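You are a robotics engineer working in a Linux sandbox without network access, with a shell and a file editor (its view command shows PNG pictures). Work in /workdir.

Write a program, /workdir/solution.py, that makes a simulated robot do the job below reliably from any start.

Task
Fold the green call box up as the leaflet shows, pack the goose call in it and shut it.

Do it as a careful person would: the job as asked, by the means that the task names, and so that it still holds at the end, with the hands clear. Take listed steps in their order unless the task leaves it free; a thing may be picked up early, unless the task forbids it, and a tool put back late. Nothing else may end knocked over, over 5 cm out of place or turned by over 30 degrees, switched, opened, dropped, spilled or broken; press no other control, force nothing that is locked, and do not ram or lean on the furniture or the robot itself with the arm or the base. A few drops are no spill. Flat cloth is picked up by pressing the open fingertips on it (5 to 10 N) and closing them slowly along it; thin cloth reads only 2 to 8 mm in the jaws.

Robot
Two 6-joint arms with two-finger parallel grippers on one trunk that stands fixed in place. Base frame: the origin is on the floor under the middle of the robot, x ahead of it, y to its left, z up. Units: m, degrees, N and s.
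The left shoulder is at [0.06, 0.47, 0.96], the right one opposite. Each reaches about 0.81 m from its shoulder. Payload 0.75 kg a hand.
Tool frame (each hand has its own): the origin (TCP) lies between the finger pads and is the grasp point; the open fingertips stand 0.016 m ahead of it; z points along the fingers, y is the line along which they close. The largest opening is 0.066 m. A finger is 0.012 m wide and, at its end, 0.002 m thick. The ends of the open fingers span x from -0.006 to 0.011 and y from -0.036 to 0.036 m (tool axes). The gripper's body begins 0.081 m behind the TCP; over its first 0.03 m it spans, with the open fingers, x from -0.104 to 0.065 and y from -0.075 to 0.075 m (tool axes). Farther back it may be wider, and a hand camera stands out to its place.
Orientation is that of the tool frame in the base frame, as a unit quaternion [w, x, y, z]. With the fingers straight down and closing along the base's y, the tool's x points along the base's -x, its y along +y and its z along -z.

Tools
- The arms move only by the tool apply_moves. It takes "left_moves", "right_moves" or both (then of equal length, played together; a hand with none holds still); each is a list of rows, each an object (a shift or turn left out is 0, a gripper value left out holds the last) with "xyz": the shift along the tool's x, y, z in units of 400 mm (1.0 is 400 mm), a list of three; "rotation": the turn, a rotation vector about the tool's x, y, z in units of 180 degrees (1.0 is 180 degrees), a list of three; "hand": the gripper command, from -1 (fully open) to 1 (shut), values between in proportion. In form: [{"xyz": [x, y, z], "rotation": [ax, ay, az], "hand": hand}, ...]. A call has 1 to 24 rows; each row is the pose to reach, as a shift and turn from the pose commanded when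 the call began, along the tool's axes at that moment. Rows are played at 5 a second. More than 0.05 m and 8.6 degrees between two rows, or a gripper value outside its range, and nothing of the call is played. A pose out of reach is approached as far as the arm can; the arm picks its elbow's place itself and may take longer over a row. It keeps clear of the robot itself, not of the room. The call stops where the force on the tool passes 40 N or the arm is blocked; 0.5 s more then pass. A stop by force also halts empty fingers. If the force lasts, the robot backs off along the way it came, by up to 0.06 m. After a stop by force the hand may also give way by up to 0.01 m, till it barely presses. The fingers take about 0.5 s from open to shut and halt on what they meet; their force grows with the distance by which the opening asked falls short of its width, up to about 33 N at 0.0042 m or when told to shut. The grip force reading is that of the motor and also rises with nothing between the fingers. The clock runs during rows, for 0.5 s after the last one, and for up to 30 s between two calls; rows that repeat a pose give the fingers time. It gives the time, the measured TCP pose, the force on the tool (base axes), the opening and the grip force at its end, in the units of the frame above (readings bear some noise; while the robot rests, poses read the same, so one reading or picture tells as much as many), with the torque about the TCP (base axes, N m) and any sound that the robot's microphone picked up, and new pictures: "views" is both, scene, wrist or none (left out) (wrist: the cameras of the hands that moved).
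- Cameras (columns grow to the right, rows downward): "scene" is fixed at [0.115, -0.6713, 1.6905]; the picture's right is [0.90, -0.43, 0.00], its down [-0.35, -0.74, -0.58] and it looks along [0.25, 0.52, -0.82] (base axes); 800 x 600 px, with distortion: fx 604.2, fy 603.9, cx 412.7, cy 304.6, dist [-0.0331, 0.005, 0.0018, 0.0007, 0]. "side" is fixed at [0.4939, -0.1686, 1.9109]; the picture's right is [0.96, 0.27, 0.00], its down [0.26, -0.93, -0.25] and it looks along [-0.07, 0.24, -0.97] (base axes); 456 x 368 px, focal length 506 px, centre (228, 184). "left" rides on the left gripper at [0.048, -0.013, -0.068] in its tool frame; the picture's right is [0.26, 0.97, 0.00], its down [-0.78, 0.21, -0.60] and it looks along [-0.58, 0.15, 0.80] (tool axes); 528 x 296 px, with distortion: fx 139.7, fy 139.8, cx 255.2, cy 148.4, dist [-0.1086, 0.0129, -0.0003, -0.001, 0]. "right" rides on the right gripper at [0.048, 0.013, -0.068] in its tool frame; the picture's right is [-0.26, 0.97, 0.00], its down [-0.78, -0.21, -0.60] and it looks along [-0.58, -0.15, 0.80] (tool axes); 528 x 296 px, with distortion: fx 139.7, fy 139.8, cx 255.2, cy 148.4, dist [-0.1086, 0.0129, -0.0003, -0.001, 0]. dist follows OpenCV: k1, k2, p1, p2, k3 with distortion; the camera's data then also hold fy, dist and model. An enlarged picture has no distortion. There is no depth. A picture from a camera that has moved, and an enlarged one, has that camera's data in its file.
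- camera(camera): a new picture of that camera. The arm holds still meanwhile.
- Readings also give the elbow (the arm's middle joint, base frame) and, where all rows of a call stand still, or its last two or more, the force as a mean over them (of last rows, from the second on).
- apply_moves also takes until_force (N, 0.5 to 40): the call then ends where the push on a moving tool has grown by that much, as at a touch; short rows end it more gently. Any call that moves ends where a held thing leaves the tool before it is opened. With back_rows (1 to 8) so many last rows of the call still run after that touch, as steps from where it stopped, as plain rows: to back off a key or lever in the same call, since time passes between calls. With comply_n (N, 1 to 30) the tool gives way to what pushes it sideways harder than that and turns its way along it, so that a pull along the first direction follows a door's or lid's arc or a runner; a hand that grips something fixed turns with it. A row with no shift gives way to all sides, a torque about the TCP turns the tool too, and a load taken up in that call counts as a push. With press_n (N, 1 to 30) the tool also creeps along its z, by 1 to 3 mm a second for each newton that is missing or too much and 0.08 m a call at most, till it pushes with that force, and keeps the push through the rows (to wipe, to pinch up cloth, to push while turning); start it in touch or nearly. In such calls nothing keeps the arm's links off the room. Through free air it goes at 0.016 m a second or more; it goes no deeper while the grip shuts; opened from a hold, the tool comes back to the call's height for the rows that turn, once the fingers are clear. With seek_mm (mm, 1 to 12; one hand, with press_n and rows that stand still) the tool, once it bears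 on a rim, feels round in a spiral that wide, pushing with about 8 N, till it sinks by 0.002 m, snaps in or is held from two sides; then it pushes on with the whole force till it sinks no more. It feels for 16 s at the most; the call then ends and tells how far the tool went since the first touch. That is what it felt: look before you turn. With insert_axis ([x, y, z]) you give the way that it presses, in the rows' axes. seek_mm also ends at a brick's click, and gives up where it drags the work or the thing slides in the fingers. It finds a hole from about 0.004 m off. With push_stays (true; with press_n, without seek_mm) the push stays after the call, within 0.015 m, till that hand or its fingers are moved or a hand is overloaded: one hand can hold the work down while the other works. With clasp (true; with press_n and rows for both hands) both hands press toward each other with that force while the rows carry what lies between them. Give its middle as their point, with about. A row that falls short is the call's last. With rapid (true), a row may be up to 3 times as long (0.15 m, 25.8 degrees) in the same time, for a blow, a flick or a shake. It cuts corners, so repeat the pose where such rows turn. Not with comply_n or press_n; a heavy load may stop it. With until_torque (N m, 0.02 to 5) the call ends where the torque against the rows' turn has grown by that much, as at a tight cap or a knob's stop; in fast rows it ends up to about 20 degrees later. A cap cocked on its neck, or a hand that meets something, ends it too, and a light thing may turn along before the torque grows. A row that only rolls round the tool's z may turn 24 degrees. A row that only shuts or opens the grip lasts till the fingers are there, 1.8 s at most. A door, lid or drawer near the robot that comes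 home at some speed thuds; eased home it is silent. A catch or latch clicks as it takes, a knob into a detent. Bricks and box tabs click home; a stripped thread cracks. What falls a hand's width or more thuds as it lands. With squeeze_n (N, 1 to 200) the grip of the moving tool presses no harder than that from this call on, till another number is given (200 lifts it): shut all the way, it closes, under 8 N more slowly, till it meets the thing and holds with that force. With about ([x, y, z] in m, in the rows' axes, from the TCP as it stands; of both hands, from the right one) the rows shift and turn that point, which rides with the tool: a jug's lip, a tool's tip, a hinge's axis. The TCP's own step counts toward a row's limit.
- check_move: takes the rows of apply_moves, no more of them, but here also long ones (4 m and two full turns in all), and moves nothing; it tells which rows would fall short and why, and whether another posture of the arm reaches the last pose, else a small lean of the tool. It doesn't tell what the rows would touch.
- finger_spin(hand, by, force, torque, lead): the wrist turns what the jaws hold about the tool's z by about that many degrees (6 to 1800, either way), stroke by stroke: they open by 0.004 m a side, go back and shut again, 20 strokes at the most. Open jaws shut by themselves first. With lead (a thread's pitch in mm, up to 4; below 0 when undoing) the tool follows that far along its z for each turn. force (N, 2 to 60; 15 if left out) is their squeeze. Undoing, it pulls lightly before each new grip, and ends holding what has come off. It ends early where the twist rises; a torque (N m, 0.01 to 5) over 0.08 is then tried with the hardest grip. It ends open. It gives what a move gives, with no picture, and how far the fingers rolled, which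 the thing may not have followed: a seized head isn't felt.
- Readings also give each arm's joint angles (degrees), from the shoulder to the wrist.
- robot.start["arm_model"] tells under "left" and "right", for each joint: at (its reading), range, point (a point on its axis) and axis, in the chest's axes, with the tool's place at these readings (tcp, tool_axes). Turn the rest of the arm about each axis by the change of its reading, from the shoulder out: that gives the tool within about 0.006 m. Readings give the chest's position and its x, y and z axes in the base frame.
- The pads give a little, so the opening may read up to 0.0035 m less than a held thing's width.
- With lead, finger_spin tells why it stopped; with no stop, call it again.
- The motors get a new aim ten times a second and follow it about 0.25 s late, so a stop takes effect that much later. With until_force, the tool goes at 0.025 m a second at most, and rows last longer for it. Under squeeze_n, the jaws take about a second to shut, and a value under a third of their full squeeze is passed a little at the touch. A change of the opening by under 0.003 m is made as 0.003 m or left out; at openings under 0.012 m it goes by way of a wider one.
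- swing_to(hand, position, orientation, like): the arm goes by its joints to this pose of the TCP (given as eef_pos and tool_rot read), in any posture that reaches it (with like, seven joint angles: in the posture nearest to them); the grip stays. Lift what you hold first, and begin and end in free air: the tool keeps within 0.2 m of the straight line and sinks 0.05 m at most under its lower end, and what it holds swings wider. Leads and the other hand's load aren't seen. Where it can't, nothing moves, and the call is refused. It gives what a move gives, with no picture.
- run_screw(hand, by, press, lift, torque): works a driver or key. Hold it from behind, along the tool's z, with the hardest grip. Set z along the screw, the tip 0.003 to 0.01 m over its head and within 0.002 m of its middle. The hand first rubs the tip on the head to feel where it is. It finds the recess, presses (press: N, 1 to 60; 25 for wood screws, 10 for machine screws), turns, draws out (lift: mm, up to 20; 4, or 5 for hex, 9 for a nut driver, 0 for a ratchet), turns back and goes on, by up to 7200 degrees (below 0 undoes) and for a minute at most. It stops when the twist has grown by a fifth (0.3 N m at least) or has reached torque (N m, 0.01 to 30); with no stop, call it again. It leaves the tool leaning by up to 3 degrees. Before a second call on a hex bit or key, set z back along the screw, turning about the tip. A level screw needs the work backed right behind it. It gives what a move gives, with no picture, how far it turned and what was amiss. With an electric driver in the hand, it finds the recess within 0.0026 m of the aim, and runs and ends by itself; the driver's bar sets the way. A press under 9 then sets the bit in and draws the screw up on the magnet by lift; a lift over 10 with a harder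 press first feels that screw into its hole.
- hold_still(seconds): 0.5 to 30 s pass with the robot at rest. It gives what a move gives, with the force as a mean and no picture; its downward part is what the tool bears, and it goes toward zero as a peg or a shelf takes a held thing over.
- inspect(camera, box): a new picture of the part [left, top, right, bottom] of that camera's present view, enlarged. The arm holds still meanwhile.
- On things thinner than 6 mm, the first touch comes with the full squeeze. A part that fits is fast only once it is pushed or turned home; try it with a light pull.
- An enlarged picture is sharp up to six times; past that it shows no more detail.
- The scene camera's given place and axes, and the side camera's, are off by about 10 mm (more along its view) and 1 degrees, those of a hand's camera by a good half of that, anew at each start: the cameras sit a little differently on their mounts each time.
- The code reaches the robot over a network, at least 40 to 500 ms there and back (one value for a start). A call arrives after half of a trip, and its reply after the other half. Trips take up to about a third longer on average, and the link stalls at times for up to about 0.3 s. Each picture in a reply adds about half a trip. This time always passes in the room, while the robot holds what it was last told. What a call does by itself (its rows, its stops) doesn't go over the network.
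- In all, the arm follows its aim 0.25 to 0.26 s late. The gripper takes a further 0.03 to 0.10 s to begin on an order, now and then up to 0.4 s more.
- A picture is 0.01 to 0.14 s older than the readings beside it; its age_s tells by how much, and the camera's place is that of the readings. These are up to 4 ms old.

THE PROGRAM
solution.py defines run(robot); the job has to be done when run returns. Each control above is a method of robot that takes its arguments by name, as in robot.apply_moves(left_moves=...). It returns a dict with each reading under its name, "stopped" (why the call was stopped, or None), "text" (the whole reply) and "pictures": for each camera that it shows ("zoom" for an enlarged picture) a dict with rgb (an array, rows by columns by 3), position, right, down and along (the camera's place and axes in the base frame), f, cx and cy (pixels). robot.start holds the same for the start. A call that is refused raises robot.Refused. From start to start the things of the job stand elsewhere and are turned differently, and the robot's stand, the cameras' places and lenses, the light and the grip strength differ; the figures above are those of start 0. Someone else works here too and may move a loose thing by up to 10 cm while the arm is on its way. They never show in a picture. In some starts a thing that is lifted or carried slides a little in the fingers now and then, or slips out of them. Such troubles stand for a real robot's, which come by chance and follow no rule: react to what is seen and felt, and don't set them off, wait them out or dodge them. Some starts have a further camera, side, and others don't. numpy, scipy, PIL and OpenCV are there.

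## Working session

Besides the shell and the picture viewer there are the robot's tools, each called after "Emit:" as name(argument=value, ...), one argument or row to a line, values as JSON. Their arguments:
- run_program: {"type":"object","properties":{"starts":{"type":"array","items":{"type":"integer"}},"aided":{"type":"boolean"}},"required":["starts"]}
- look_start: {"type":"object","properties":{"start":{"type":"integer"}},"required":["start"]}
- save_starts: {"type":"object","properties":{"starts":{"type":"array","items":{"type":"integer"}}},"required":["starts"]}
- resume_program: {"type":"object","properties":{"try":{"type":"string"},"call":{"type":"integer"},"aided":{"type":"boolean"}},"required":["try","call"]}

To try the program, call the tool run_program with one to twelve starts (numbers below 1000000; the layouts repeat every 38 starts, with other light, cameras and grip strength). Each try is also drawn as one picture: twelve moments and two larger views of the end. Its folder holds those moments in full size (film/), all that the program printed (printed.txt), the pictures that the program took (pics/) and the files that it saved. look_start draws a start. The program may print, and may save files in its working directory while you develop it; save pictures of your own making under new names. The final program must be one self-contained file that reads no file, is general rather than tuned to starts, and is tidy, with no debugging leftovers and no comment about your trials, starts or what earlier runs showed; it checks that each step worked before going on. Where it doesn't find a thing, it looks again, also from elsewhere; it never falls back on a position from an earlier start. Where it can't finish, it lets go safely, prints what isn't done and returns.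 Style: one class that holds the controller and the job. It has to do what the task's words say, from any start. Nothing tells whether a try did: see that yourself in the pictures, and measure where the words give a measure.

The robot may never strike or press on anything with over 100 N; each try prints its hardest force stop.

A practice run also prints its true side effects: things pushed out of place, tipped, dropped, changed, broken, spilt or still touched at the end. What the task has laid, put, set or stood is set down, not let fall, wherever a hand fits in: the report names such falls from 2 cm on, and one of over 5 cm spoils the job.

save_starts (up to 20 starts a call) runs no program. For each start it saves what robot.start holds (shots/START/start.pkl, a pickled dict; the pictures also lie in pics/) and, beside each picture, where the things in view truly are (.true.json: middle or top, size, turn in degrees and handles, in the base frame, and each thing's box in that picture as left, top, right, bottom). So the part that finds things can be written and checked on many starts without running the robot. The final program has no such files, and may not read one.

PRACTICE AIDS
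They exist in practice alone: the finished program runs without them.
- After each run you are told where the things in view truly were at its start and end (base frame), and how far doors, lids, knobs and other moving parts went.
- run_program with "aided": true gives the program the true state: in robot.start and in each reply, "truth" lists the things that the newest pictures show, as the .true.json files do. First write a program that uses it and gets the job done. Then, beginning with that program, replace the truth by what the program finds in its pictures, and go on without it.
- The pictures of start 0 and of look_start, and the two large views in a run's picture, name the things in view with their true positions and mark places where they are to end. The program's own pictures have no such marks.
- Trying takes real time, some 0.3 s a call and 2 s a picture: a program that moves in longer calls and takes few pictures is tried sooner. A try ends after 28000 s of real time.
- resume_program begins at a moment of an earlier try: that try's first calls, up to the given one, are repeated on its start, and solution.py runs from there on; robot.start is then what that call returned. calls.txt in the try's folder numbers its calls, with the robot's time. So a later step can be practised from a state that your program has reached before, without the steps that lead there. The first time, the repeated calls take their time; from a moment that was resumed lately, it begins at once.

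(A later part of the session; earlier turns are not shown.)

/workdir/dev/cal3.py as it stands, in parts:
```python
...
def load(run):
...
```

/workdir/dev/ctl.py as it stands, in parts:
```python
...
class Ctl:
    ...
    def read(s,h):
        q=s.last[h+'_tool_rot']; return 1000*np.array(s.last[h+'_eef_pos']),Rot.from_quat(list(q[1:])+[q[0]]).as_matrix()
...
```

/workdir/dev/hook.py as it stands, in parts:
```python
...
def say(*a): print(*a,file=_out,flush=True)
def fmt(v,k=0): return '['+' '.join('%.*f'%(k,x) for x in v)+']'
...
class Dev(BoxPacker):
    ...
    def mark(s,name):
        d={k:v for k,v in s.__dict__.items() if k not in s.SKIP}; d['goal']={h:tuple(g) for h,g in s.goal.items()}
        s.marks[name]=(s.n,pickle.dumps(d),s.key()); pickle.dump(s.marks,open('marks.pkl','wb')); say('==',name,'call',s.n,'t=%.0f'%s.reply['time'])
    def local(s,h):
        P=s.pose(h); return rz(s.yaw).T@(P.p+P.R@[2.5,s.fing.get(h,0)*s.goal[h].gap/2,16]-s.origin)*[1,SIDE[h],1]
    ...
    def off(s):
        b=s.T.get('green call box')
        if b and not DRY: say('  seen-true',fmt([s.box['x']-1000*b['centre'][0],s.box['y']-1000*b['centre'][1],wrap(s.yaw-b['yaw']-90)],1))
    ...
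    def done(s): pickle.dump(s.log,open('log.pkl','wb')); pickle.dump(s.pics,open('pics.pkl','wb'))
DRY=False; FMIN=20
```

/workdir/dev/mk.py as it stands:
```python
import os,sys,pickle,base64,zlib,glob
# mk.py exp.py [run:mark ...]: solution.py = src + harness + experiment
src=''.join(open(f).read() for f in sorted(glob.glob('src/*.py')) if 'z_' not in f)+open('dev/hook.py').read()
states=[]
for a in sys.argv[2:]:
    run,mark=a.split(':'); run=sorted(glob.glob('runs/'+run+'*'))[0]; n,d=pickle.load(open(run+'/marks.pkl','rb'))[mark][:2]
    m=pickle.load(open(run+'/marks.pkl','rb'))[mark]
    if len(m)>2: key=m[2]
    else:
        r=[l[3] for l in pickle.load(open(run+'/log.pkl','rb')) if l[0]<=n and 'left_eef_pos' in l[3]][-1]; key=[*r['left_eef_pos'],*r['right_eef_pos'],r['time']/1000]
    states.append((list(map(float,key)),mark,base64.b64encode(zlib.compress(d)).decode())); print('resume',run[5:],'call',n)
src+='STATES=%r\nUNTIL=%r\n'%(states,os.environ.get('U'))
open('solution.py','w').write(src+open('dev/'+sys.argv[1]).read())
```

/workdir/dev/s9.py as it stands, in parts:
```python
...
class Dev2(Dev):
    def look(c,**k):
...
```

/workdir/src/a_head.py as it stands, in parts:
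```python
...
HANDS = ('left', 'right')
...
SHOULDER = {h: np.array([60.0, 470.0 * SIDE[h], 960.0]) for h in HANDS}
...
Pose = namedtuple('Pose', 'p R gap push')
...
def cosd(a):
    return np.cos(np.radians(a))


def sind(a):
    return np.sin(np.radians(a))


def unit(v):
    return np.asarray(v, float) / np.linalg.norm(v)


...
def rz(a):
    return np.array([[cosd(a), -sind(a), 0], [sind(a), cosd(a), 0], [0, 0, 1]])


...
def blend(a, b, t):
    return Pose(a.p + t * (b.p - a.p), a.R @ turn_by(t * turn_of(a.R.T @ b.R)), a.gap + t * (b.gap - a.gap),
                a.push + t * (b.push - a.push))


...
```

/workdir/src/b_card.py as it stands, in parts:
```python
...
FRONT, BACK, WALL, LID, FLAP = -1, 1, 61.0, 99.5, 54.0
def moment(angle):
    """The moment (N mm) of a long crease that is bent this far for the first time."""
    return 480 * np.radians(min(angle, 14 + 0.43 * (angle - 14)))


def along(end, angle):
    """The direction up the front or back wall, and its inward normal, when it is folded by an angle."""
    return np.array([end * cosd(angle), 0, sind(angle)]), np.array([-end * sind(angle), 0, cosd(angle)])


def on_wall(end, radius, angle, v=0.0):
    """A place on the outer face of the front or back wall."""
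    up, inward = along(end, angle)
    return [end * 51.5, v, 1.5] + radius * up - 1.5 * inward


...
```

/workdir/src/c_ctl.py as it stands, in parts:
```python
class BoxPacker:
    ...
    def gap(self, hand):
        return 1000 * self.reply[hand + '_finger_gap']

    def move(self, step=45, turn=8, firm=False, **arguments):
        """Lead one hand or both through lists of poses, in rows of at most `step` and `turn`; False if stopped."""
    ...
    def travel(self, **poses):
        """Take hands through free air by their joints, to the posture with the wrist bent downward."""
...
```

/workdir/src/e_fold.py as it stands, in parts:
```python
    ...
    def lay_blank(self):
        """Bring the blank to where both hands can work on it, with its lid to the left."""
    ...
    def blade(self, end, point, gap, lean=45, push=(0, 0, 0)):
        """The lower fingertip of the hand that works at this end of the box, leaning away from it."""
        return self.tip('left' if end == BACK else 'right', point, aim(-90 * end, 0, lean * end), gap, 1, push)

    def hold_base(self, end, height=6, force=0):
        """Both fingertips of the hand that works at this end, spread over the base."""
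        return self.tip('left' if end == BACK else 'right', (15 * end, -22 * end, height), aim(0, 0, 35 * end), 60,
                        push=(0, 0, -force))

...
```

Emit:
run_program(
  starts=[41,43,45,40],
  aided=true,
)

```text
start 41: the program ran to its end; ended at 298 s after 186 calls; force stops 0; side effects: call box is still touched; picture: runs/055_start41/film.png
truly, at the start (base frame, m): green call box middle [0.311, 0.082, 0.742], turned -67.0 degrees; goose call middle [0.415, -0.133, 0.757], turned 36.0 degrees; green call box inside top [0.315, 0.083, 0.743], turned -67.0 degrees; green call box right wall top middle [0.376, -0.068, 0.741], turned to -0.0 degrees (shut 90.0, open 0.0); green call box right inner wall middle [0.389, -0.098, 0.741], turned to -0.0 degrees (shut 90.0, open 0.0); green call box right outer wall middle [0.362, -0.037, 0.742], turned to -0.0 degrees (shut 90.0, open 0.0); green call box right front ear middle [0.284, -0.058, 0.742], turned to -0.0 degrees (shut 90.0, open 0.0); green call box right back ear middle [0.432, 0.006, 0.741], turned to 0.0 degrees (shut 90.0, open 0.0); green call box back wall middle [0.387, 0.114, 0.741], turned to 0.0 degrees (shut 90.0, open 0.0); green call box left back ear middle [0.339, 0.221, 0.741], turned to 0.0 degrees (shut 90.0, open 0.0); green call box left outer wall middle [0.26, 0.2, 0.742], turned to -0.0 degrees (shut 90.0, open 0.0); green call box left wall top middle [0.247, 0.231, 0.742], turned to -0.0 degrees (shut 90.0, open 0.0); green call box front wall middle [0.236, 0.049, 0.742], turned to -0.0 degrees (shut 90.0, open 0.0); green call box left front ear middle [0.191, 0.158, 0.742], turned to -0.0 degrees (shut 90.0, open 0.0); green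 call box left lid wing middle [0.417, 0.246, 0.741], turned to 0.0 degrees (shut 90.0, open 0.0); green call box lid middle [0.46, 0.146, 0.741], turned to -0.0 degrees (shut 90.0, open 0.0)
truly, at the end (base frame, m): green call box middle [0.377, -0.323, 0.989], turned -1.0 degrees; goose call middle [0.578, -0.271, 0.756], turned 90.0 degrees; green call box inside top [0.377, -0.323, 0.985], turned -1.0 degrees; green call box back wall middle [0.379, -0.342, 0.914], turned to 37.7 degrees (shut 90.0, open 0.0); green call box left back ear middle [0.261, -0.339, 0.912], turned to 0.9 degrees (shut 90.0, open 0.0); green call box left outer wall middle [0.248, -0.32, 0.986], turned to 0.5 degrees (shut 90.0, open 0.0); green call box front wall middle [0.377, -0.269, 1.031], turned to 70.4 degrees (shut 90.0, open 0.0); green call box left wall top middle [0.214, -0.319, 0.984], turned to 1.1 degrees (shut 90.0, open 0.0); green call box lid middle [0.381, -0.326, 0.835], turned to 2.4 degrees (shut 90.0, open 0.0); green call box left front ear middle [0.26, -0.267, 1.028], turned to -0.8 degrees (shut 90.0, open 0.0); green call box left lid wing middle [0.272, -0.324, 0.832], turned to 0.1 degrees (shut 90.0, open 0.0); green call box right back ear middle [0.496, -0.344, 0.919], turned to 0.1 degrees (shut 90.0, open 0.0); green call box left inner wall middle [0.181, -0.317, 0.983], turned to 0.9 degrees (shut 90.0, open 0.0); green call box right outer wall middle [0.506, -0.325, 0.993], turned to 0.4 degrees (shut 90.0, open 0.0); green call box right front ear middle [0.494, -0.272, 1.034], turned to -0.7 degrees (shut 90.0, open 0.0); green call box right lid wing middle [0.491, -0.328, 0.838], turned to 0.8 degrees (shut 90.0, open 0.0)
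truly, parts that move: green call box right wall top turns from 90 (shut) to 0 (open) degrees: -0 at the start, -0 to -0 on the way, -0 at the end; green call box right inner wall turns from 90 (shut) to 0 (open) degrees: -0 at the start, -0 to -0 on the way, -0 at the end; green call box right outer wall turns from 90 (shut) to 0 (open) degrees: -0 at the start, -0.3 to 2.5 on the way, 0.4 at the end; green call box right front ear turns from 90 (shut) to 0 (open) degrees: -0 at the start, -5 to -0 on the way, -0.7 at the end; green call box right back ear turns from 90 (shut) to 0 (open) degrees: 0 at the start, 0 to 0.3 on the way, 0.1 at the end; green call box back wall turns from 90 (shut) to 0 (open) degrees: 0 at the start, 0 to 103.2 on the way, 37.7 at the end; green call box left back ear turns from 90 (shut) to 0 (open) degrees: 0 at the start, 0 to 1 on the way, 0.9 at the end; green call box left outer wall turns from 90 (shut) to 0 (open) degrees: -0 at the start, -1.7 to 1.6 on the way, 0.5 at the end
Not done: fold the back wall, turn the box, fold the left ears, fold the right ears, lock the left side, lock the right side, fold the wings and the flap, pack the call, shut the lid (the box is not to be seen in a shape that is known).

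start 43: the program ran to its end; ended at 356 s after 210 calls; force stops 1, the hardest at 40 N; side effects: call box is still touched; picture: runs/055_start43/film.png
truly, at the start (base frame, m): green call box middle [0.363, 0.003, 0.741], turned -84.0 degrees; goose call middle [0.444, -0.218, 0.756], turned 47.0 degrees; green call box inside top [0.367, 0.003, 0.743], turned -84.0 degrees; green call box right inner wall middle [0.384, -0.192, 0.741], turned to -0.0 degrees (shut 90.0, open 0.0); green call box right wall top middle [0.381, -0.159, 0.741], turned to -0.0 degrees (shut 90.0, open 0.0); green call box right outer wall middle [0.377, -0.126, 0.741], turned to -0.0 degrees (shut 90.0, open 0.0); green call box right front ear middle [0.296, -0.123, 0.741], turned to -0.0 degrees (shut 90.0, open 0.0); green call box right back ear middle [0.456, -0.105, 0.741], turned to 0.0 degrees (shut 90.0, open 0.0); green call box right lid wing middle [0.536, -0.088, 0.741], turned to 0.0 degrees (shut 90.0, open 0.0); green call box left outer wall middle [0.349, 0.131, 0.742], turned to 0.0 degrees (shut 90.0, open 0.0); green call box front wall middle [0.282, -0.006, 0.741], turned to 0.0 degrees (shut 90.0, open 0.0); green call box left wall top middle [0.345, 0.164, 0.742], turned to -0.0 degrees (shut 90.0, open 0.0); green call box left front ear middle [0.27, 0.111, 0.741], turned to -0.0 degrees (shut 90.0, open 0.0); green call box back wall middle [0.445, 0.012, 0.741], turned to -0.0 degrees (shut 90.0, open 0.0); green call box left inner wall middle [0.341, 0.197, 0.742], turned to -0.0 degrees (shut 90.0, open 0.0); green call box left back ear middle [0.43, 0.128, 0.741], turned to 0.0 degrees (shut 90.0, open 0.0)
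truly, at the end (base frame, m): green call box middle [0.376, -0.326, 0.989], turned -2.0 degrees; goose call middle [0.575, -0.277, 0.756], turned 94.0 degrees; green call box inside top [0.376, -0.326, 0.985], turned -2.0 degrees; green call box back wall middle [0.377, -0.349, 0.913], turned to 30.3 degrees (shut 90.0, open 0.0); green call box left back ear middle [0.26, -0.344, 0.911], turned to 0.2 degrees (shut 90.0, open 0.0); green call box left outer wall middle [0.247, -0.32, 0.985], turned to 0.4 degrees (shut 90.0, open 0.0); green call box front wall middle [0.377, -0.271, 1.029], turned to 71.2 degrees (shut 90.0, open 0.0); green call box left wall top middle [0.213, -0.318, 0.984], turned to 1.1 degrees (shut 90.0, open 0.0); green call box lid middle [0.38, -0.342, 0.834], turned to 5.7 degrees (shut 90.0, open 0.0); green call box left front ear middle [0.259, -0.267, 1.026], turned to -0.8 degrees (shut 90.0, open 0.0); green call box left lid wing middle [0.271, -0.337, 0.83], turned to 0.1 degrees (shut 90.0, open 0.0); green call box right back ear middle [0.494, -0.354, 0.919], turned to 0.4 degrees (shut 90.0, open 0.0); green call box left inner wall middle [0.18, -0.316, 0.982], turned to 1.0 degrees (shut 90.0, open 0.0); green call box right outer wall middle [0.504, -0.33, 0.993], turned to 0.6 degrees (shut 90.0, open 0.0); green call box right front ear middle [0.494, -0.277, 1.033], turned to -0.8 degrees (shut 90.0, open 0.0); green call box right lid wing middle [0.489, -0.346, 0.837], turned to 0.2 degrees (shut 90.0, open 0.0)
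truly, parts that move: green call box right inner wall turns from 90 (shut) to 0 (open) degrees: -0 at the start, -0 to 0.1 on the way, 0 at the end; green call box right wall top turns from 90 (shut) to 0 (open) degrees: -0 at the start, -0.1 to -0 on the way, -0.1 at the end; green call box right outer wall turns from 90 (shut) to 0 (open) degrees: -0 at the start, -0.2 to 1 on the way, 0.6 at the end; green call box right front ear turns from 90 (shut) to 0 (open) degrees: -0 at the start, -6.9 to -0 on the way, -0.8 at the end; green call box right back ear turns from 90 (shut) to 0 (open) degrees: 0 at the start, 0 to 0.4 on the way, 0.4 at the end; green call box right lid wing turns from 90 (shut) to 0 (open) degrees: 0 at the start, 0 to 0.2 on the way, 0.2 at the end; green call box left outer wall turns from 90 (shut) to 0 (open) degrees: 0 at the start, -1.6 to 1.2 on the way, 0.4 at the end; green call box front wall turns from 90 (shut) to 0 (open) degrees: 0 at the start, 0 to 139.3 on the way, 71.2 at the end
Not done: fold the back wall, turn the box, fold the left ears, fold the right ears, lock the left side, lock the right side, fold the wings and the flap, pack the call, shut the lid (the box is not to be seen in a shape that is known).

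start 45: the program ran to its end; ended at 379 s after 206 calls; force stops 0; side effects: none; picture: runs/055_start45/film.png
truly, at the start (base frame, m): green call box middle [0.353, 0.168, 0.741], turned -74.0 degrees; goose call middle [0.483, -0.144, 0.756], turned 145.0 degrees; green call box inside top [0.357, 0.169, 0.743], turned -74.0 degrees; green call box left back ear middle [0.398, 0.303, 0.741], turned to 0.0 degrees (shut 90.0, open 0.0); green call box left wall top middle [0.308, 0.324, 0.741], turned to -0.0 degrees (shut 90.0, open 0.0); green call box left outer wall middle [0.317, 0.292, 0.741], turned to -0.0 degrees (shut 90.0, open 0.0); green call box left inner wall middle [0.299, 0.356, 0.741], turned to -0.0 degrees (shut 90.0, open 0.0); green call box left lid wing middle [0.479, 0.317, 0.741], turned to 0.0 degrees (shut 90.0, open 0.0); green call box right inner wall middle [0.406, -0.021, 0.741], turned to -0.0 degrees (shut 90.0, open 0.0); green call box back wall middle [0.432, 0.19, 0.741], turned to -0.0 degrees (shut 90.0, open 0.0); green call box right wall top middle [0.397, 0.011, 0.741], turned to -0.0 degrees (shut 90.0, open 0.0); green call box right front ear middle [0.308, 0.032, 0.741], turned to -0.0 degrees (shut 90.0, open 0.0); green call box left front ear middle [0.243, 0.258, 0.741], turned to -0.0 degrees (shut 90.0, open 0.0); green call box lid middle [0.509, 0.212, 0.741], turned to -0.0 degrees (shut 90.0, open 0.0); green call box right outer wall middle [0.388, 0.044, 0.741], turned to -0.0 degrees (shut 90.0, open 0.0); green call box front wall middle [0.274, 0.145, 0.741], turned to 0.0 degrees (shut 90.0, open 0.0)
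truly, at the end (base frame, m): green call box middle [0.424, -0.002, 0.741], turned 16.0 degrees; goose call middle [0.582, -0.276, 0.756], turned 89.0 degrees; green call box inside top [0.423, 0.002, 0.743], turned 16.0 degrees; green call box tuck flap middle [0.395, 0.1, 0.898], turned to 20.1 degrees (shut 90.0, open 0.0); green call box lid middle [0.394, 0.102, 0.823], turned to 53.2 degrees (shut 90.0, open 0.0); green call box right lid wing middle [0.499, 0.132, 0.823], turned to 0.8 degrees (shut 90.0, open 0.0); green call box left lid wing middle [0.289, 0.072, 0.823], turned to 1.2 degrees (shut 90.0, open 0.0); green call box left front ear middle [0.329, -0.095, 0.768], turned to -0.8 degrees (shut 90.0, open 0.0); green call box back wall middle [0.403, 0.073, 0.757], turned to 31.2 degrees (shut 90.0, open 0.0); green call box front wall middle [0.442, -0.063, 0.769], turned to 67.4 degrees (shut 90.0, open 0.0); green call box right back ear middle [0.516, 0.104, 0.757], turned to -0.1 degrees (shut 90.0, open 0.0); green call box left back ear middle [0.29, 0.039, 0.757], turned to 1.2 degrees (shut 90.0, open 0.0); green call box left inner wall middle [0.236, -0.056, 0.742], turned to -0.3 degrees (shut 90.0, open 0.0); green call box left wall top middle [0.268, -0.047, 0.742], turned to -0.2 degrees (shut 90.0, open 0.0); green call box left outer wall middle [0.3, -0.038, 0.742], turned to 0.4 degrees (shut 90.0, open 0.0); leaflet middle [0.731, 0.241, 0.873], turned -84.0 degrees
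truly, parts that move: green call box left back ear turns from 90 (shut) to 0 (open) degrees: 0 at the start, -0.7 to 5.8 on the way, 1.2 at the end; green call box left wall top turns from 90 (shut) to 0 (open) degrees: -0 at the start, -2.5 to -0 on the way, -0.2 at the end; green call box left outer wall turns from 90 (shut) to 0 (open) degrees: -0 at the start, -3.4 to 1.3 on the way, 0.4 at the end; green call box left inner wall turns from 90 (shut) to 0 (open) degrees: -0 at the start, -2.3 to -0 on the way, -0.3 at the end; green call box left lid wing turns from 90 (shut) to 0 (open) degrees: 0 at the start, 0 to 5.4 on the way, 1.2 at the end; green call box right inner wall turns from 90 (shut) to 0 (open) degrees: -0 at the start, -0 to -0 on the way, 0 at the end; green call box back wall turns from 90 (shut) to 0 (open) degrees: -0 at the start, -0 to 79.9 on the way, 31.2 at the end; green call box right wall top turns from 90 (shut) to 0 (open) degrees: -0 at the start, -0 to -0 on the way, 0 at the end
Not done: fold the back wall, turn the box, fold the left ears, fold the right ears, lock the left side, lock the right side, fold the wings and the flap, pack the call, shut the lid (the box is not to be seen in a shape that is known).

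start 40: the program ran to its end; ended at 301 s after 171 calls; force stops 0; side effects: none; picture: runs/055_start40/film.png
truly, at the start (base frame, m): green call box middle [0.263, 0.156, 0.741], turned -91.0 degrees; goose call middle [0.381, -0.222, 0.756], turned -96.0 degrees; green call box inside top [0.267, 0.156, 0.743], turned -91.0 degrees; green call box right inner wall middle [0.26, -0.04, 0.741], turned to -0.0 degrees (shut 90.0, open 0.0); green call box right wall top middle [0.26, -0.007, 0.741], turned to -0.0 degrees (shut 90.0, open 0.0); green call box right outer wall middle [0.261, 0.027, 0.741], turned to -0.0 degrees (shut 90.0, open 0.0); green call box right back ear middle [0.342, 0.037, 0.741], turned to 0.0 degrees (shut 90.0, open 0.0); green call box left back ear middle [0.346, 0.272, 0.741], turned to 0.0 degrees (shut 90.0, open 0.0); green call box back wall middle [0.345, 0.154, 0.741], turned to -0.0 degrees (shut 90.0, open 0.0); green call box left lid wing middle [0.427, 0.262, 0.741], turned to 0.0 degrees (shut 90.0, open 0.0); green call box right front ear middle [0.181, 0.04, 0.741], turned to -0.0 degrees (shut 90.0, open 0.0); green call box left outer wall middle [0.265, 0.285, 0.741], turned to -0.0 degrees (shut 90.0, open 0.0); green call box lid middle [0.425, 0.153, 0.741], turned to -0.0 degrees (shut 90.0, open 0.0); green call box left wall top middle [0.266, 0.319, 0.741], turned to -0.0 degrees (shut 90.0, open 0.0); green call box right lid wing middle [0.424, 0.044, 0.741], turned to 0.0 degrees (shut 90.0, open 0.0); green call box left inner wall middle [0.266, 0.352, 0.741], turned to -0.0 degrees (shut 90.0, open 0.0)
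truly, at the end (base frame, m): green call box middle [0.389, -0.019, 0.76], turned 51.0 degrees; goose call middle [0.58, -0.275, 0.756], turned -90.0 degrees; green call box inside top [0.385, -0.016, 0.76], turned 51.0 degrees; green call box left front ear middle [0.353, -0.141, 0.807], turned to -0.7 degrees (shut 90.0, open 0.0); green call box left inner wall middle [0.266, -0.171, 0.76], turned to 0.1 degrees (shut 90.0, open 0.0); green call box right lid wing middle [0.333, 0.166, 0.746], turned to 0.9 degrees (shut 90.0, open 0.0); green call box left wall top middle [0.287, -0.145, 0.76], turned to 0.0 degrees (shut 90.0, open 0.0); green call box left outer wall middle [0.308, -0.119, 0.76], turned to 0.3 degrees (shut 90.0, open 0.0); green call box right back ear middle [0.402, 0.121, 0.742], turned to 1.3 degrees (shut 90.0, open 0.0); green call box tuck flap middle [0.207, 0.128, 0.76], turned to 17.7 degrees (shut 90.0, open 0.0); green call box right inner wall middle [0.511, 0.135, 0.762], turned to 0.7 degrees (shut 90.0, open 0.0); green call box right wall top middle [0.49, 0.109, 0.76], turned to 1.6 degrees (shut 90.0, open 0.0); green call box lid middle [0.265, 0.081, 0.746], turned to 5.2 degrees (shut 90.0, open 0.0); green call box front wall middle [0.426, -0.049, 0.808], turned to 69.3 degrees (shut 90.0, open 0.0); green call box right outer wall middle [0.469, 0.082, 0.76], turned to 0.3 degrees (shut 90.0, open 0.0); green call box left back ear middle [0.255, -0.062, 0.742], turned to 0.9 degrees (shut 90.0, open 0.0)
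truly, parts that move: green call box right inner wall turns from 90 (shut) to 0 (open) degrees: -0 at the start, -0 to 0.7 on the way, 0.7 at the end; green call box right wall top turns from 90 (shut) to 0 (open) degrees: -0 at the start, -0.2 to 2.9 on the way, 1.6 at the end; green call box right outer wall turns from 90 (shut) to 0 (open) degrees: -0 at the start, -0 to 2.6 on the way, 0.3 at the end; green call box right back ear turns from 90 (shut) to 0 (open) degrees: 0 at the start, -0.4 to 1.3 on the way, 1.3 at the end; green call box left back ear turns from 90 (shut) to 0 (open) degrees: 0 at the start, 0 to 1.6 on the way, 0.9 at the end; green call box back wall turns from 90 (shut) to 0 (open) degrees: -0 at the start, -0 to 83.6 on the way, 20.3 at the end; green call box left lid wing turns from 90 (shut) to 0 (open) degrees: 0 at the start, -1.2 to 1.3 on the way, -1.2 at the end; green call box right front ear turns from 90 (shut) to 0 (open) degrees: -0 at the start, -3.4 to -0 on the way, -0.6 at the end
Not done: fold the back wall, turn the box, fold the left ears, fold the right ears, lock the left side, lock the right side, fold the wings and the flap, pack the call, shut the lid (an arm cannot reach its work).
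```

```bash
cd /workdir && dev/sum.sh 055; for s in 41 40; do sed -n '/== turned\|== parked/,$p' runs/055_start$s/out.txt | cut -c1-170 | tail -n 62 | head -48; done
```

```text
runs/055_start40
  cal 44 box=(263,156,741,-1) call=(381,-222,756,-96)
  parked 54 call=(580,-275,756,-90)
  front 123 box=(342,77,742,93) F=70 Lid=7
  END box=(389,-19,760,141,21) B=20 T=18 #130stop #134stop #137stop #140stop #144stop #147stop #151thud look0.75{'front':(93,69,0),'back':(2,20,1)} FAILED-walls
Not done: fold the back wall, turn the box, fold the left ears, fold the right ears, lock the left side, lock the right side, fold the wings and the flap, pack the call, shut the lid (an arm cannot reach its work).
runs/055_start41
  cal 44 box=(311,82,742,23) call=(415,-133,757,36,1)
  parked 54 box=(311,81,742,23) call=(578,-271,756,90)
  front 136 box=(340,77,744,97,3) F=70 Lid=6
  END box=(377,-322,990,89,118) Lid=2 T=20 B=37 #143stop #148stop #152stop #156stop #159stop #163stop look0.00
Not done: fold the back wall, turn the box, fold the left ears, fold the right ears, lock the left side, lock the right side, fold the wings and the flap, pack the call, shut the lid (the box is not to be seen in a shape that is known).
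runs/055_start43
  cal 44 box=(363,3,741,6) call=(444,-218,756,47)
  parked 54 box=(364,2,742,6) call=(575,-277,756,94)
  front 160 box=(342,66,742,97) F=70 Lid=8
  END box=(376,-325,989,88,118) B=30 T=20 #167stop #172stop #176stop #180stop #183stop #187stop look0.00
Not done: fold the back wall, turn the box, fold the left ears, fold the right ears, lock the left side, lock the right side, fold the wings and the flap, pack the call, shut the lid (the box is not to be seen in a shape that is known).
runs/055_start45
  cal 44 box=(353,168,741,16) call=(483,-144,756,145)
  parked 54 call=(582,-276,756,89)
  front 160 box=(341,86,742,93) F=70 Lid=9 look0.89 look0.89 look0.89
  END box=(424,-2,741,106) B=31 Lid=53 T=20 #167stop #171stop #174stop #177stop #181stop look0.00
Not done: fold the back wall, turn the box, fold the left ears, fold the right ears, lock the left side, lock the right side, fold the wings and the flap, pack the call, shut the lid (the box is not to be seen in a shape that is known).
#106 L[218 1 122] e[-4 1 2] | Lw=1 Lid=3 Rw=1 T=0
#107 L[288 -15 65] e[-0 -0 -0] | box=(338,55,741,95)
#108 L[297 -20 92] e[0 -1 2] R[-15 21 90] e[0 -1 0] | box=(338,55,742,95)
#109 L[326 -8 176] e[1 0 -0] R[-148 -32 200] e[0 0 -0] |
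  look 1.01 [1.5 -1.7 -0.4] {}
#114 L[280 -12 61] e[-1 -2 0] R[-15 22 59] e[0 0 -1] |
#115 L[274 -7 7] e[-1 -1 -0] R[-15 22 15] e[0 1 -0] |
#116 L[275 -6 1] e[0 0 0] F[2 1 16] R[-17 21 6] e[-2 -1 0] F[-3 0 20] | box=(338,56,741,95)
#117 L[265 2 3] e[-1 2 -1] |
#118 L[221 1 120] e[-1 1 0] | B=19 Lid=23 T=5 box=(338,56,741,94)
#119 L[287 -15 65] e[-1 -0 -0] | B=2 Lid=6 T=1
#120 L[296 -20 92] e[-1 -1 1] R[-14 23 92] e[1 1 2] | B=3 box=(338,56,744,94,3)
#121 L[327 -9 177] e[1 -1 1] R[-148 -32 199] e[-0 0 -1] |
  look 1.03 [2.5 -1.7 0.4] {'front': (16, 11, 0)}
#126 L[14 -21 70] e[-1 1 0] R[-136 22 69] e[-1 0 -1] |
#127 L[15 -20 15] e[0 2 -0] R[-125 22 13] e[-0 -0 -1] |
#128 L[16 -20 6] e[1 2 0] F[7 3 23] R[-102 22 4] e[0 0 -1] | box=(339,56,741,94)
#129 R[-96 21 22] e[-0 -1 -2] | F=30
#130 R[-19 12 33] e[6 -10 -3] F[-14 -8 13] | F=138 Lfe=-5 Rfe=-5
#131 L[14 -21 91] e[-0 1 1] R[-115 22 86] e[-0 -0 1] g0.0 | F=70 Lfe=-1 Rfe=-1 box=(340,77,744,97,3)
#132 L[321 -3 200] e[1 1 -0] R[-155 -30 175] e[-2 -0 -1] |
  look 1.01 [1.8 -2.1 0.3] {'left front ear': (-6, -1, 3)}
== front call 136 t=202
#137 L[285 -1 70] e[0 -0 -0] R[-116 24 84] e[-1 2 -1] g0.0 |
#138 L[286 0 13] e[0 0 -1] R[-10 -1 14] e[9 -23 -17] g0.0 | B=4 Lid=7 box=(323,124,742,96)
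#139 L[254 1 4] e[2 1 -2] | B=6 Lid=9 box=(323,124,742,97,1)
#140 L[185 -6 86] e[8 -6 -1] | B=18 F=71 Lw=-1 Lo=1 Lid=26 T=2 box=(336,98,772,93,9)
#141 L[57 -2 143] e[3 -2 -1] | B=103 Lo=-2 Lid=-10 T=-13 box=(330,99,774,98,2)
#142 L[249 -30 23] e[14 -7 -2] g2.0 F[14 5 8] | B=8 F=70 Lw=0 Lo=2 Lid=4 Ro=2 T=37 box=(354,98,749,98,8)
#143 L[208 -50 19] e[98 -26 -5] g2.0 | B=20 Lbe=1 Lo=1 Lid=1 Ro=1 T=40 box=(407,67,760,105,20) stopped in row 7 (right hand): the arm was blocked; the commanded pose is n
#144 | B=21 T=39 box=(406,67,760,105,21)
#145 | Lid=2 box=(407,67,760,105,21)
#146 R[-12 -0 14] e[7 -22 -17] g0.0 | B=46 F=69 Lo=0 Lid=3 Ro=0 box=(403,81,782,105,48)
#147 L[147 -53 18] e[37 -30 -7] g2.0 F[29 3 8] | B=63 Li=1 Lo=1 Lt=1 Lid=4 T=44 box=(414,36,794,106,68)
#148 L[133 -67 33] e[122 -43 -2] g1.8 | B=67 Lid=10 Ro=2 T=32 box=(427,25,791,105,68) stopped in row 3 (left hand): the arm was blocked; the commanded pose is now the mea
#149 | B=66 T=33
#150 |
#151 R[-37 32 9] e[-18 10 -22] g0.0 F[-17 -4 6] | B=64 Ro=1 T=36 box=(420,36,793,101,67)
#152 L[138 -84 44] e[127 -60 9] g2.0 | B=69 Lid=12 Ro=2 T=27 box=(423,30,789,99,67) stopped in row 7 (left hand): the arm was blocked; the commanded pose is now the measu
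#153 | T=28
#154 | Lid=11
#155 | box=(424,31,791,99,67)
#156 L[117 -104 29] e[41 -79 -19] g3.0 R[-59 43 6] e[12 21 -34] g0.0 | B=66 Lid=8 T=36 box=(432,10,790,95,67) stopped in row 5 (left hand): the arm was blocked; the comma
#157 | box=(431,11,790,95,67)
#158 |
#159 L[107 -104 35] e[31 -79 -13] g2.2 R[-68 42 5] e[4 20 -35] g0.0 | B=68 Lid=11 T=32 box=(432,2,790,95,68) stopped in row 8 (left hand): the arm was blocked; the comman
#160 |
#161 |
#92 L[265 1 3] e[-1 1 -1] | box=(338,60,741,92)
#93 L[218 1 121] e[-5 2 1] | F=11 Lw=1 Lid=2 box=(339,60,741,92)
#94 L[286 -12 66] e[-2 0 1] |
#95 L[296 -16 92] e[-1 -0 2] R[-13 21 93] e[2 -1 3] | box=(339,60,742,92)
#96 L[327 7 177] e[1 -0 -0] R[-149 -24 199] e[-0 1 -1] |
  look 1.02 [-3.0 0.9 -0.3] {}
#101 L[281 -8 61] e[0 -0 1] R[-15 22 60] e[0 0 0] |
#102 L[271 -3 9] e[1 -1 1] R[-14 22 16] e[1 0 1] |
#103 L[271 -0 1] e[1 2 0] R[-15 21 7] e[-0 -1 1] F[-3 0 20] | box=(339,61,741,92)
#104 L[264 2 3] e[-2 2 -0] | Lid=3 box=(339,61,741,91)
#105 L[221 1 120] e[-1 1 -0] | B=16 Lid=26 T=6 box=(340,61,741,91)
#106 L[287 -12 65] e[-1 -0 -0] | B=0 Lid=7 T=1
#107 L[297 -17 91] e[-0 -1 1] R[-15 23 91] e[0 1 1] | box=(339,61,741,91)
#108 L[326 9 175] e[-0 1 -1] R[-149 -24 199] e[-1 1 -1] |
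  look 1.02 [-2.2 0.9 0.4] {}
#113 L[15 -20 69] e[0 2 -1] R[-135 23 71] e[0 1 1] |
#114 L[14 -21 15] e[-1 1 -0] R[-125 23 14] e[0 1 0] |
#115 L[16 -19 6] e[1 3 0] F[8 5 24] R[-102 22 5] e[-0 -0 -0] | box=(340,60,741,91)
#116 R[-95 22 23] e[1 0 -1] | F=30 box=(340,60,742,91)
#117 R[-19 13 34] e[5 -9 -2] F[-13 -6 11] | F=137 Lfe=-3 Rfe=-3 box=(340,60,741,91)
#118 L[14 -22 91] e[-1 -0 1] R[-115 22 84] e[-0 0 -1] g0.0 | F=70 Lfe=-1 Rfe=-1 box=(342,77,742,93)
#119 L[321 13 198] e[-1 1 -2] R[-154 -22 176] e[-1 0 -0] |
  look 1.01 [-2.7 1.3 0.4] {'left front ear': (-6, -1, 3)}
== front call 123 t=201
#124 L[285 -2 70] e[0 -1 0] R[-116 23 88] e[-1 1 3] g0.0 |
#125 L[285 -1 14] e[-0 -1 -0] R[-12 0 15] e[7 -21 -16] g0.0 | B=2 Lid=9 box=(332,123,742,94)
#126 L[253 0 4] e[1 0 -1] | B=3 Lid=10 box=(332,122,742,94,1)
#127 L[186 -9 87] e[9 -10 1] | B=14 F=96 Lid=20 T=-5 box=(341,110,750,96,10)
#128 L[59 -7 141] e[5 -7 -3] | B=84 F=93 Lid=1 Ro=1 T=-26 box=(338,109,758,97,18)
#129 L[253 -31 23] e[18 -9 -2] g1.9 F[15 4 9] | B=7 F=72 Lo=1 Lt=-1 Lid=2 T=39 box=(363,100,748,95,7)
#130 L[223 -52 23] e[113 -29 -2] g1.9 | B=18 F=70 Lo=0 Lid=5 Ro=2 Rt=3 T=38 box=(397,75,763,98,21) stopped in row 6 (left hand): the arm was blocked; the commanded pose i
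#131 | Rt=2 T=37 box=(395,75,763,98,21)
#132 | Lbe=1
#133 R[-18 12 17] e[1 -9 -14] g0.0 | B=28 Li=-1 Lo=-5 Lid=9 Ro=1 T=38 box=(395,83,778,97,35)
#134 L[158 -59 22] e[48 -36 -3] g1.9 | B=57 F=69 Li=1 Lo=1 Lt=1 Lid=11 Ro=2 T=40 box=(417,41,800,101,68) stopped in row 13 (left hand): the arm was blocked; the commanded
#135 | Lid=12 Ro=3
#136 | Ro=2 T=39
#137 L[134 -75 46] e[123 -50 11] g1.9 | B=64 Lid=18 T=28 box=(442,22,798,104,69) stopped in row 4 (left hand): the arm was blocked; the commanded pose is now the measured
#138 | T=27 box=(441,22,798,104,69)
#139 |
#140 L[117 -76 56] e[107 -51 20] g1.9 | B=68 Lbe=2 Lo=2 Lid=20 T=23 box=(455,12,797,108,71) stopped in row 8 (left hand): the arm was blocked; the commanded pose is now t
#141 | B=69 Lbe=1 Lid=19 T=22 box=(455,12,797,108,70)
#142 |
#143 | B=68 Li=0 Lo=1 box=(457,12,799,107,70)
#144 L[112 -100 30] e[36 -75 -18] g1.9 R[-76 69 10] e[-4 46 -30] g0.0 | B=66 Lid=10 T=36 box=(460,0,795,102,70) stopped in row 4 (left hand): the arm was blocked; the com
#145 | Lid=11 T=35 box=(459,1,795,102,70)
#146 |
#147 L[109 -99 35] e[34 -74 -13] g1.9 R[-77 67 12] e[-5 44 -28] g0.0 | B=63 Lid=16 Ro=1 T=34 box=(458,-1,797,102,70) stopped in row 8 (left hand): the arm was blocked; th
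```

```bash
cd /workdir && cat > dev/pry.py <<'E'
exec(open('/workdir/dev/lib.py').read())
import re
for run in sorted(glob.glob('runs/'+sys.argv[1]+'*')):
    L=pickle.load(open(run+'/log.pkl','rb')); lines={int(l.split()[0][1:]):l.strip() for l in open(run+'/out.txt') if l[0]=='#'}
    print(run)
    ns=[l[0] for l in L if 'pry' in l[6]['where'] and l[1]=='apply_moves']
    for i,n in enumerate(ns):
        if n-1 not in ns: k=0; print('  --')
        if k in(2,3,4,5): print('   ',lines[n][:150],'gf',[round(L[n-1][3][h+'_gripper_force'],1) for h in HANDS])
        k+=1
E
python3 dev/pry.py 055 | cut -c1-190
```

```text
runs/055_start40
  --
    #79 L[17 -19 6] e[2 3 0] F[9 8 27] R[-119 36 1] e[-2 -2 1] F[-9 -8 14] | box=(337,59,741,92) gf [0.0, 0.0]
    #80 R[-111 31 6] e[1 -1 2] F[-17 -4 -6] | F=4 gf [0.1, 7.7]
    #81 R[-103 31 34] e[-7 -0 -10] F[-28 -11 5] | F=32 box=(338,59,741,92) gf [0.0, 7.0]
    #82 R[-135 59 23] e[-0 -0 -0] F[12 12 -6] | F=12 gf [0.0, 0.1]
  --
    #91 L[273 -4 1] e[0 -0 1] R[-15 19 7] e[-0 -3 1] F[-8 -4 23] | box=(338,59,741,92) gf [0.1, 0.2]
    #92 L[265 1 3] e[-1 1 -1] | box=(338,60,741,92) gf [3.7, 0.4]
    #93 L[218 1 121] e[-5 2 1] | F=11 Lw=1 Lid=2 box=(339,60,741,92) gf [0.1, 0.4]
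    #94 L[286 -12 66] e[-2 0 1] | gf [0.0, 0.6]
  --
    #103 L[271 -0 1] e[1 2 0] R[-15 21 7] e[-0 -1 1] F[-3 0 20] | box=(339,61,741,92) gf [0.1, 0.0]
    #104 L[264 2 3] e[-2 2 -0] | Lid=3 box=(339,61,741,91) gf [2.9, 0.0]
    #105 L[221 1 120] e[-1 1 -0] | B=16 Lid=26 T=6 box=(340,61,741,91) gf [0.6, 0.0]
    #106 L[287 -12 65] e[-1 -0 -0] | B=0 Lid=7 T=1 gf [0.1, 0.1]
runs/055_start41
  --
    #80 L[16 -19 6] e[1 3 -0] F[10 6 25] R[-118 34 -0] e[-1 -3 -1] | box=(336,54,741,95) gf [0.1, 0.9]
    #81 R[-112 30 6] e[0 -2 2] F[-20 -6 -5] | F=5 gf [0.1, 7.6]
    #82 R[-103 31 33] e[-7 -1 -10] F[-29 -14 6] | F=32 gf [0.0, 6.5]
    #83 R[-136 57 24] e[-1 1 1] F[11 14 -6] | F=11 gf [0.1, 0.0]
  --
    #92 L[274 -3 1] e[1 2 0] R[-16 19 6] e[-1 -3 -0] F[-10 -7 21] | box=(336,54,741,95) gf [0.0, 0.1]
    #93 L[267 3 2] e[1 3 -1] | gf [4.0, 0.0]
    #94 L[218 2 121] e[-4 2 1] | Lid=-1 T=1 box=(337,54,741,95) gf [0.0, 0.0]
    #95 L[288 -16 66] e[-1 -1 1] | gf [0.1, 0.1]
  --
    #104 L[270 -3 1] e[0 -0 0] R[-16 19 6] e[-1 -3 -0] F[-8 -5 21] | gf [0.0, 0.1]
    #105 L[266 1 3] e[0 1 -1] | Lid=0 box=(337,55,741,95) gf [4.1, 0.0]
    #106 L[218 1 122] e[-4 1 2] | Lw=1 Lid=3 Rw=1 T=0 gf [0.0, 0.1]
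    #107 L[288 -15 65] e[-0 -0 -0] | box=(338,55,741,95) gf [0.1, 0.2]
  --
    #116 L[275 -6 1] e[0 0 0] F[2 1 16] R[-17 21 6] e[-2 -1 0] F[-3 0 20] | box=(338,56,741,95) gf [0.1, 0.0]
    #117 L[265 2 3] e[-1 2 -1] | gf [2.9, 0.1]
    #118 L[221 1 120] e[-1 1 0] | B=19 Lid=23 T=5 box=(338,56,741,94) gf [1.2, 0.1]
    #119 L[287 -15 65] e[-1 -0 -0] | B=2 Lid=6 T=1 gf [0.0, 0.2]
runs/055_start43
  --
    #80 L[17 -20 6] e[2 2 -0] F[9 4 25] R[-119 35 1] e[-2 -2 1] F[-9 -9 14] | box=(335,50,741,94) gf [0.1, 0.3]
    #81 R[-112 31 7] e[0 -1 4] | F=4 gf [0.1, 7.3]
    #82 R[-71 6 38] e[25 -27 -5] F[-13 -11 2] | F=0 gf [0.0, 0.1]
    #83 R[-135 56 24] e[-0 0 1] F[11 13 -6] | gf [0.0, 0.0]
  --
    #92 L[16 -21 6] e[1 1 -0] F[7 5 24] R[-121 38 1] e[-1 -1 1] F[-10 -11 14] | box=(336,49,741,94) gf [0.1, 0.0]
    #93 R[-111 31 6] e[1 -1 3] | F=4 gf [0.1, 7.1]
    #94 R[-71 6 38] e[24 -26 -4] F[-14 -11 1] | F=0 gf [0.1, 0.0]
    #95 R[-135 55 23] e[-0 0 0] F[11 14 -6] | gf [0.0, 0.0]
  --
    #104 L[16 -20 6] e[1 2 -0] F[9 8 24] R[-117 35 1] e[-1 -2 1] F[-7 -7 13] | box=(337,49,741,95) gf [0.1, 0.0]
    #105 R[-111 31 6] e[1 -1 2] | F=4 gf [0.1, 7.2]
    #106 R[-71 5 37] e[25 -27 -5] F[-13 -10 2] | F=6 gf [0.0, 0.0]
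    #107 R[-135 56 23] e[-1 1 0] F[10 13 -6] | gf [0.1, 0.0]
  --
    #116 L[16 -21 6] e[1 1 -0] F[7 3 24] R[-122 40 2] e[-1 -1 1] F[-10 -9 14] | box=(337,48,741,94) gf [0.1, 0.6]
    #117 R[-109 29 5] e[3 -3 2] | F=10 gf [0.1, 6.2]
    #118 R[-96 29 37] e[-0 -3 -6] F[-23 -10 5] | F=44 box=(338,48,741,94) gf [0.1, 5.0]
    #119 R[-136 55 23] e[-1 0 0] F[11 13 -6] | F=18 gf [0.1, 0.0]
  --
    #128 L[272 -2 1] e[1 1 1] F[4 2 18] R[-17 20 7] e[-2 -1 1] F[-8 -6 23] | box=(338,48,741,94) gf [0.6, 0.0]
    #129 L[266 1 2] e[-0 1 -1] | box=(338,49,741,94) gf [3.1, 0.0]
    #130 L[218 0 121] e[-5 0 1] | Lid=1 gf [0.0, 0.1]
    #131 L[288 -14 64] e[-1 1 -1] | gf [0.1, 0.2]
  --
    #140 L[273 -4 1] e[0 1 1] F[3 -0 18] R[-16 21 7] e[-1 -1 1] F[-10 -6 23] | Lid=0 box=(339,50,741,94) gf [0.0, 0.0]
    #141 L[265 2 3] e[-1 2 -1] | gf [3.5, 0.0]
    #142 L[222 0 120] e[0 0 -0] | B=12 Lid=29 T=6 gf [1.2, 0.2]
    #143 L[288 -15 65] e[-1 -0 -0] | B=0 Lid=8 T=1 box=(340,50,741,94) gf [0.1, 0.2]
runs/055_start45
  --
    #80 L[15 -21 6] e[0 1 -0] F[6 4 25] R[-119 37 2] e[-2 -1 2] F[-2 1 16] | box=(336,61,741,93) gf [0.1, 0.3]
    #81 R[-111 32 7] e[1 0 4] | F=4 gf [0.1, 7.0]
    #82 R[-76 7 36] e[20 -26 -6] F[-17 -11 3] | box=(337,61,741,93) gf [0.1, 0.0]
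    #83 R[-135 59 23] e[-1 1 0] F[14 14 -6] | gf [0.1, 0.0]
  --
    #92 L[17 -20 6] e[2 2 -0] F[9 5 23] R[-119 39 2] e[-0 -2 2] | box=(337,61,741,93) gf [0.5, 0.1]
    #93 R[-109 30 8] e[3 -2 5] | F=10 gf [0.1, 6.4]
    #94 R[-99 30 34] e[-3 -2 -9] F[-27 -11 3] | F=36 gf [0.0, 4.9]
    #95 R[-136 59 24] e[-1 0 1] F[14 13 -6] | F=14 gf [0.1, 0.0]
  --
    #104 L[269 -1 1] e[-1 1 1] F[2 0 16] R[-15 21 9] e[-0 -1 3] F[-13 -7 23] | box=(337,62,741,93) gf [0.7, 0.1]
    #105 L[266 1 3] e[-0 1 -1] | gf [3.2, 0.1]
    #106 L[217 2 122] e[-5 2 2] | B=1 Lid=-1 T=1 gf [0.2, 0.2]
    #107 L[288 -10 65] e[-0 2 -0] | gf [0.0, 0.0]
  --
    #116 L[274 -4 1] e[-1 1 1] R[-15 21 9] e[0 -1 3] F[1 2 20] | gf [0.3, 0.0]
    #117 L[265 1 3] e[-1 1 -0] | Lid=0 gf [3.7, 0.5]
    #118 L[218 1 122] e[-4 1 2] | B=0 Lw=1 T=0 gf [0.0, 0.2]
    #119 L[286 -11 65] e[-2 1 0] | Rw=1 gf [0.0, 0.0]
  --
    #128 L[271 -2 1] e[1 0 1] R[-16 21 9] e[-1 -1 3] F[-14 -10 24] | box=(338,63,741,92) gf [0.1, 0.1]
    #129 L[266 1 3] e[0 1 -0] | Lid=1 gf [4.4, 0.1]
    #130 L[219 3 121] e[-3 3 1] | Lid=0 gf [0.2, 0.1]
    #131 L[288 -12 65] e[-0 0 0] | gf [0.1, 0.0]
  --
    #140 L[274 -5 1] e[1 -1 1] R[-15 19 9] e[-0 -3 3] F[-12 -9 21] | box=(339,64,741,92) gf [0.2, 0.1]
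    #141 L[265 2 3] e[-0 2 -1] | Lid=1 gf [4.0, 0.1]
    #142 L[223 1 118] e[1 1 -2] | B=12 Lid=30 T=6 gf [1.6, 0.0]
    #143 L[287 -11 64] e[-1 0 -1] | B=0 Lid=9 T=1 gf [0.0, 0.0]
```

```bash
cd /workdir && cat > dev/e9.py <<'E'
exec(open('/workdir/dev/s9.py').read().split('def run')[0]) if 0 else None
def run(robot):
    global FMIN; FMIN=99
    c=Dev(robot)
    def pry(end,length,v,top,force,clear,per=1,lean=15):
        self=c
        hand, other = ('left', 'right') if end == BACK else ('right', 'left')
        at = self.blade(end, on_wall(end, length, 0, v) + [0, 0, 0.4], 36, lean)
        lever, inward = np.cross([0, 0, 1], at.p - SHOULDER[hand]), rz(self.yaw) @ [-end, 0, 0]
        def swung(short, up, push=0, down=0):
            R = rz(-np.degrees(short / (lever @ inward)))
            return Pose(SHOULDER[hand] + R @ (at.p - SHOULDER[hand]) + [0, 0, up], R @ at.R, at.gap, push * unit(lever * (lever @ inward)) - [0, 0, down])
        def raised(angle):
            up, normal = along(end, angle)
            place = on_wall(end, length - angle * (length - WALL) / 800, angle, v) + 0.4 * normal
            push = force - angle * (length - WALL) / 1300
            return self.blade(end, place, 36, lean - 0.3 * angle, normal * moment(angle) / length - push * up)
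        def show(tag):
            if DRY: return
            g=lambda n:c.T['green call box '+n]['now']
            if end==FRONT: a=[g('front wall')]; e=np.array([-51.5-60.5*cosd(a[0]),1.5+60.5*sind(a[0])])
            else:
                a=[g('back wall'),g('lid'),g('tuck flap')]; s=np.cumsum(a); e=np.array([51.5+np.dot([61.1,99.5,53.9],cosd(s)),1.5+np.dot([61.1,99.5,53.9],sind(s))])
            say('RES',tag,fmt(c.local(hand),1),'ang',fmt(a,1),'edge',fmt(e,1),'rel %.1f'%(c.local(hand)[2]-e[1]),'gf',c.reply[hand+'_gripper_force'],'gap %.1f'%c.gap(hand))
        self.travel(**{hand: swung(15, 60), other: self.hold_base(-end, 60)})
        self.move(step=20, **{hand: [swung(clear, 7)], other: [self.hold_base(-end, 15)]})
        self.move(step=2, **{hand: [swung(clear, 0, 0, 3)], other: [self.hold_base(-end, force=min(force, 12))]}); show('down')
        heights = [3, 4, 5.5, 7, *np.linspace(9, length * np.radians(top), 16)]
        first, *rest = [raised(np.degrees(height / length)) for height in heights]
        route = [blend(swung(clear, 0, 2, 3), swung(0, 0, 3, 3), t) for t in (0.3, 0.6)]+ [blend(swung(0, 0, 3, 3), first, t) for t in np.linspace(0, 1, 20)]
        for i in range(0,22,3): self.move(step=12, **{hand: route[i:i+3]}); show('a%d'%i)
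        for i in range(0,len(rest),per):
            self.move(step=12, **{hand: rest[i:i+per]}); show('b%d'%i)
            if c.reply[hand+'_gripper_force']<0.6 and i>3: break
        self.move(step=12, **{hand: [self.goal[hand]._replace(push=np.zeros(3)), swung(22, length * sind(top / 2))]})
        self.move(**{hand: [swung(30, 90)], other: [self.hold_base(-end, 12), self.hold_base(-end, 90)]}); show('end')
    try:
        if MARK=='parked': c.look(); c.lay_blank(); c.mark('turned')
        pry(FRONT, WALL - 0.5, 32, 44, 15, 5); c.look(front=25); c.off()
        pry(BACK, WALL + LID + FLAP, 0, 35, 8, 5)
    finally: c.done()
E
sed -i 1d dev/e9.py; python3 dev/mk.py e9.py 055_start43:parked && python3 dev/dry.py 5
```

```text
resume 055_start43 call 54
== turned call 60 t=14
time 66 calls 43
```

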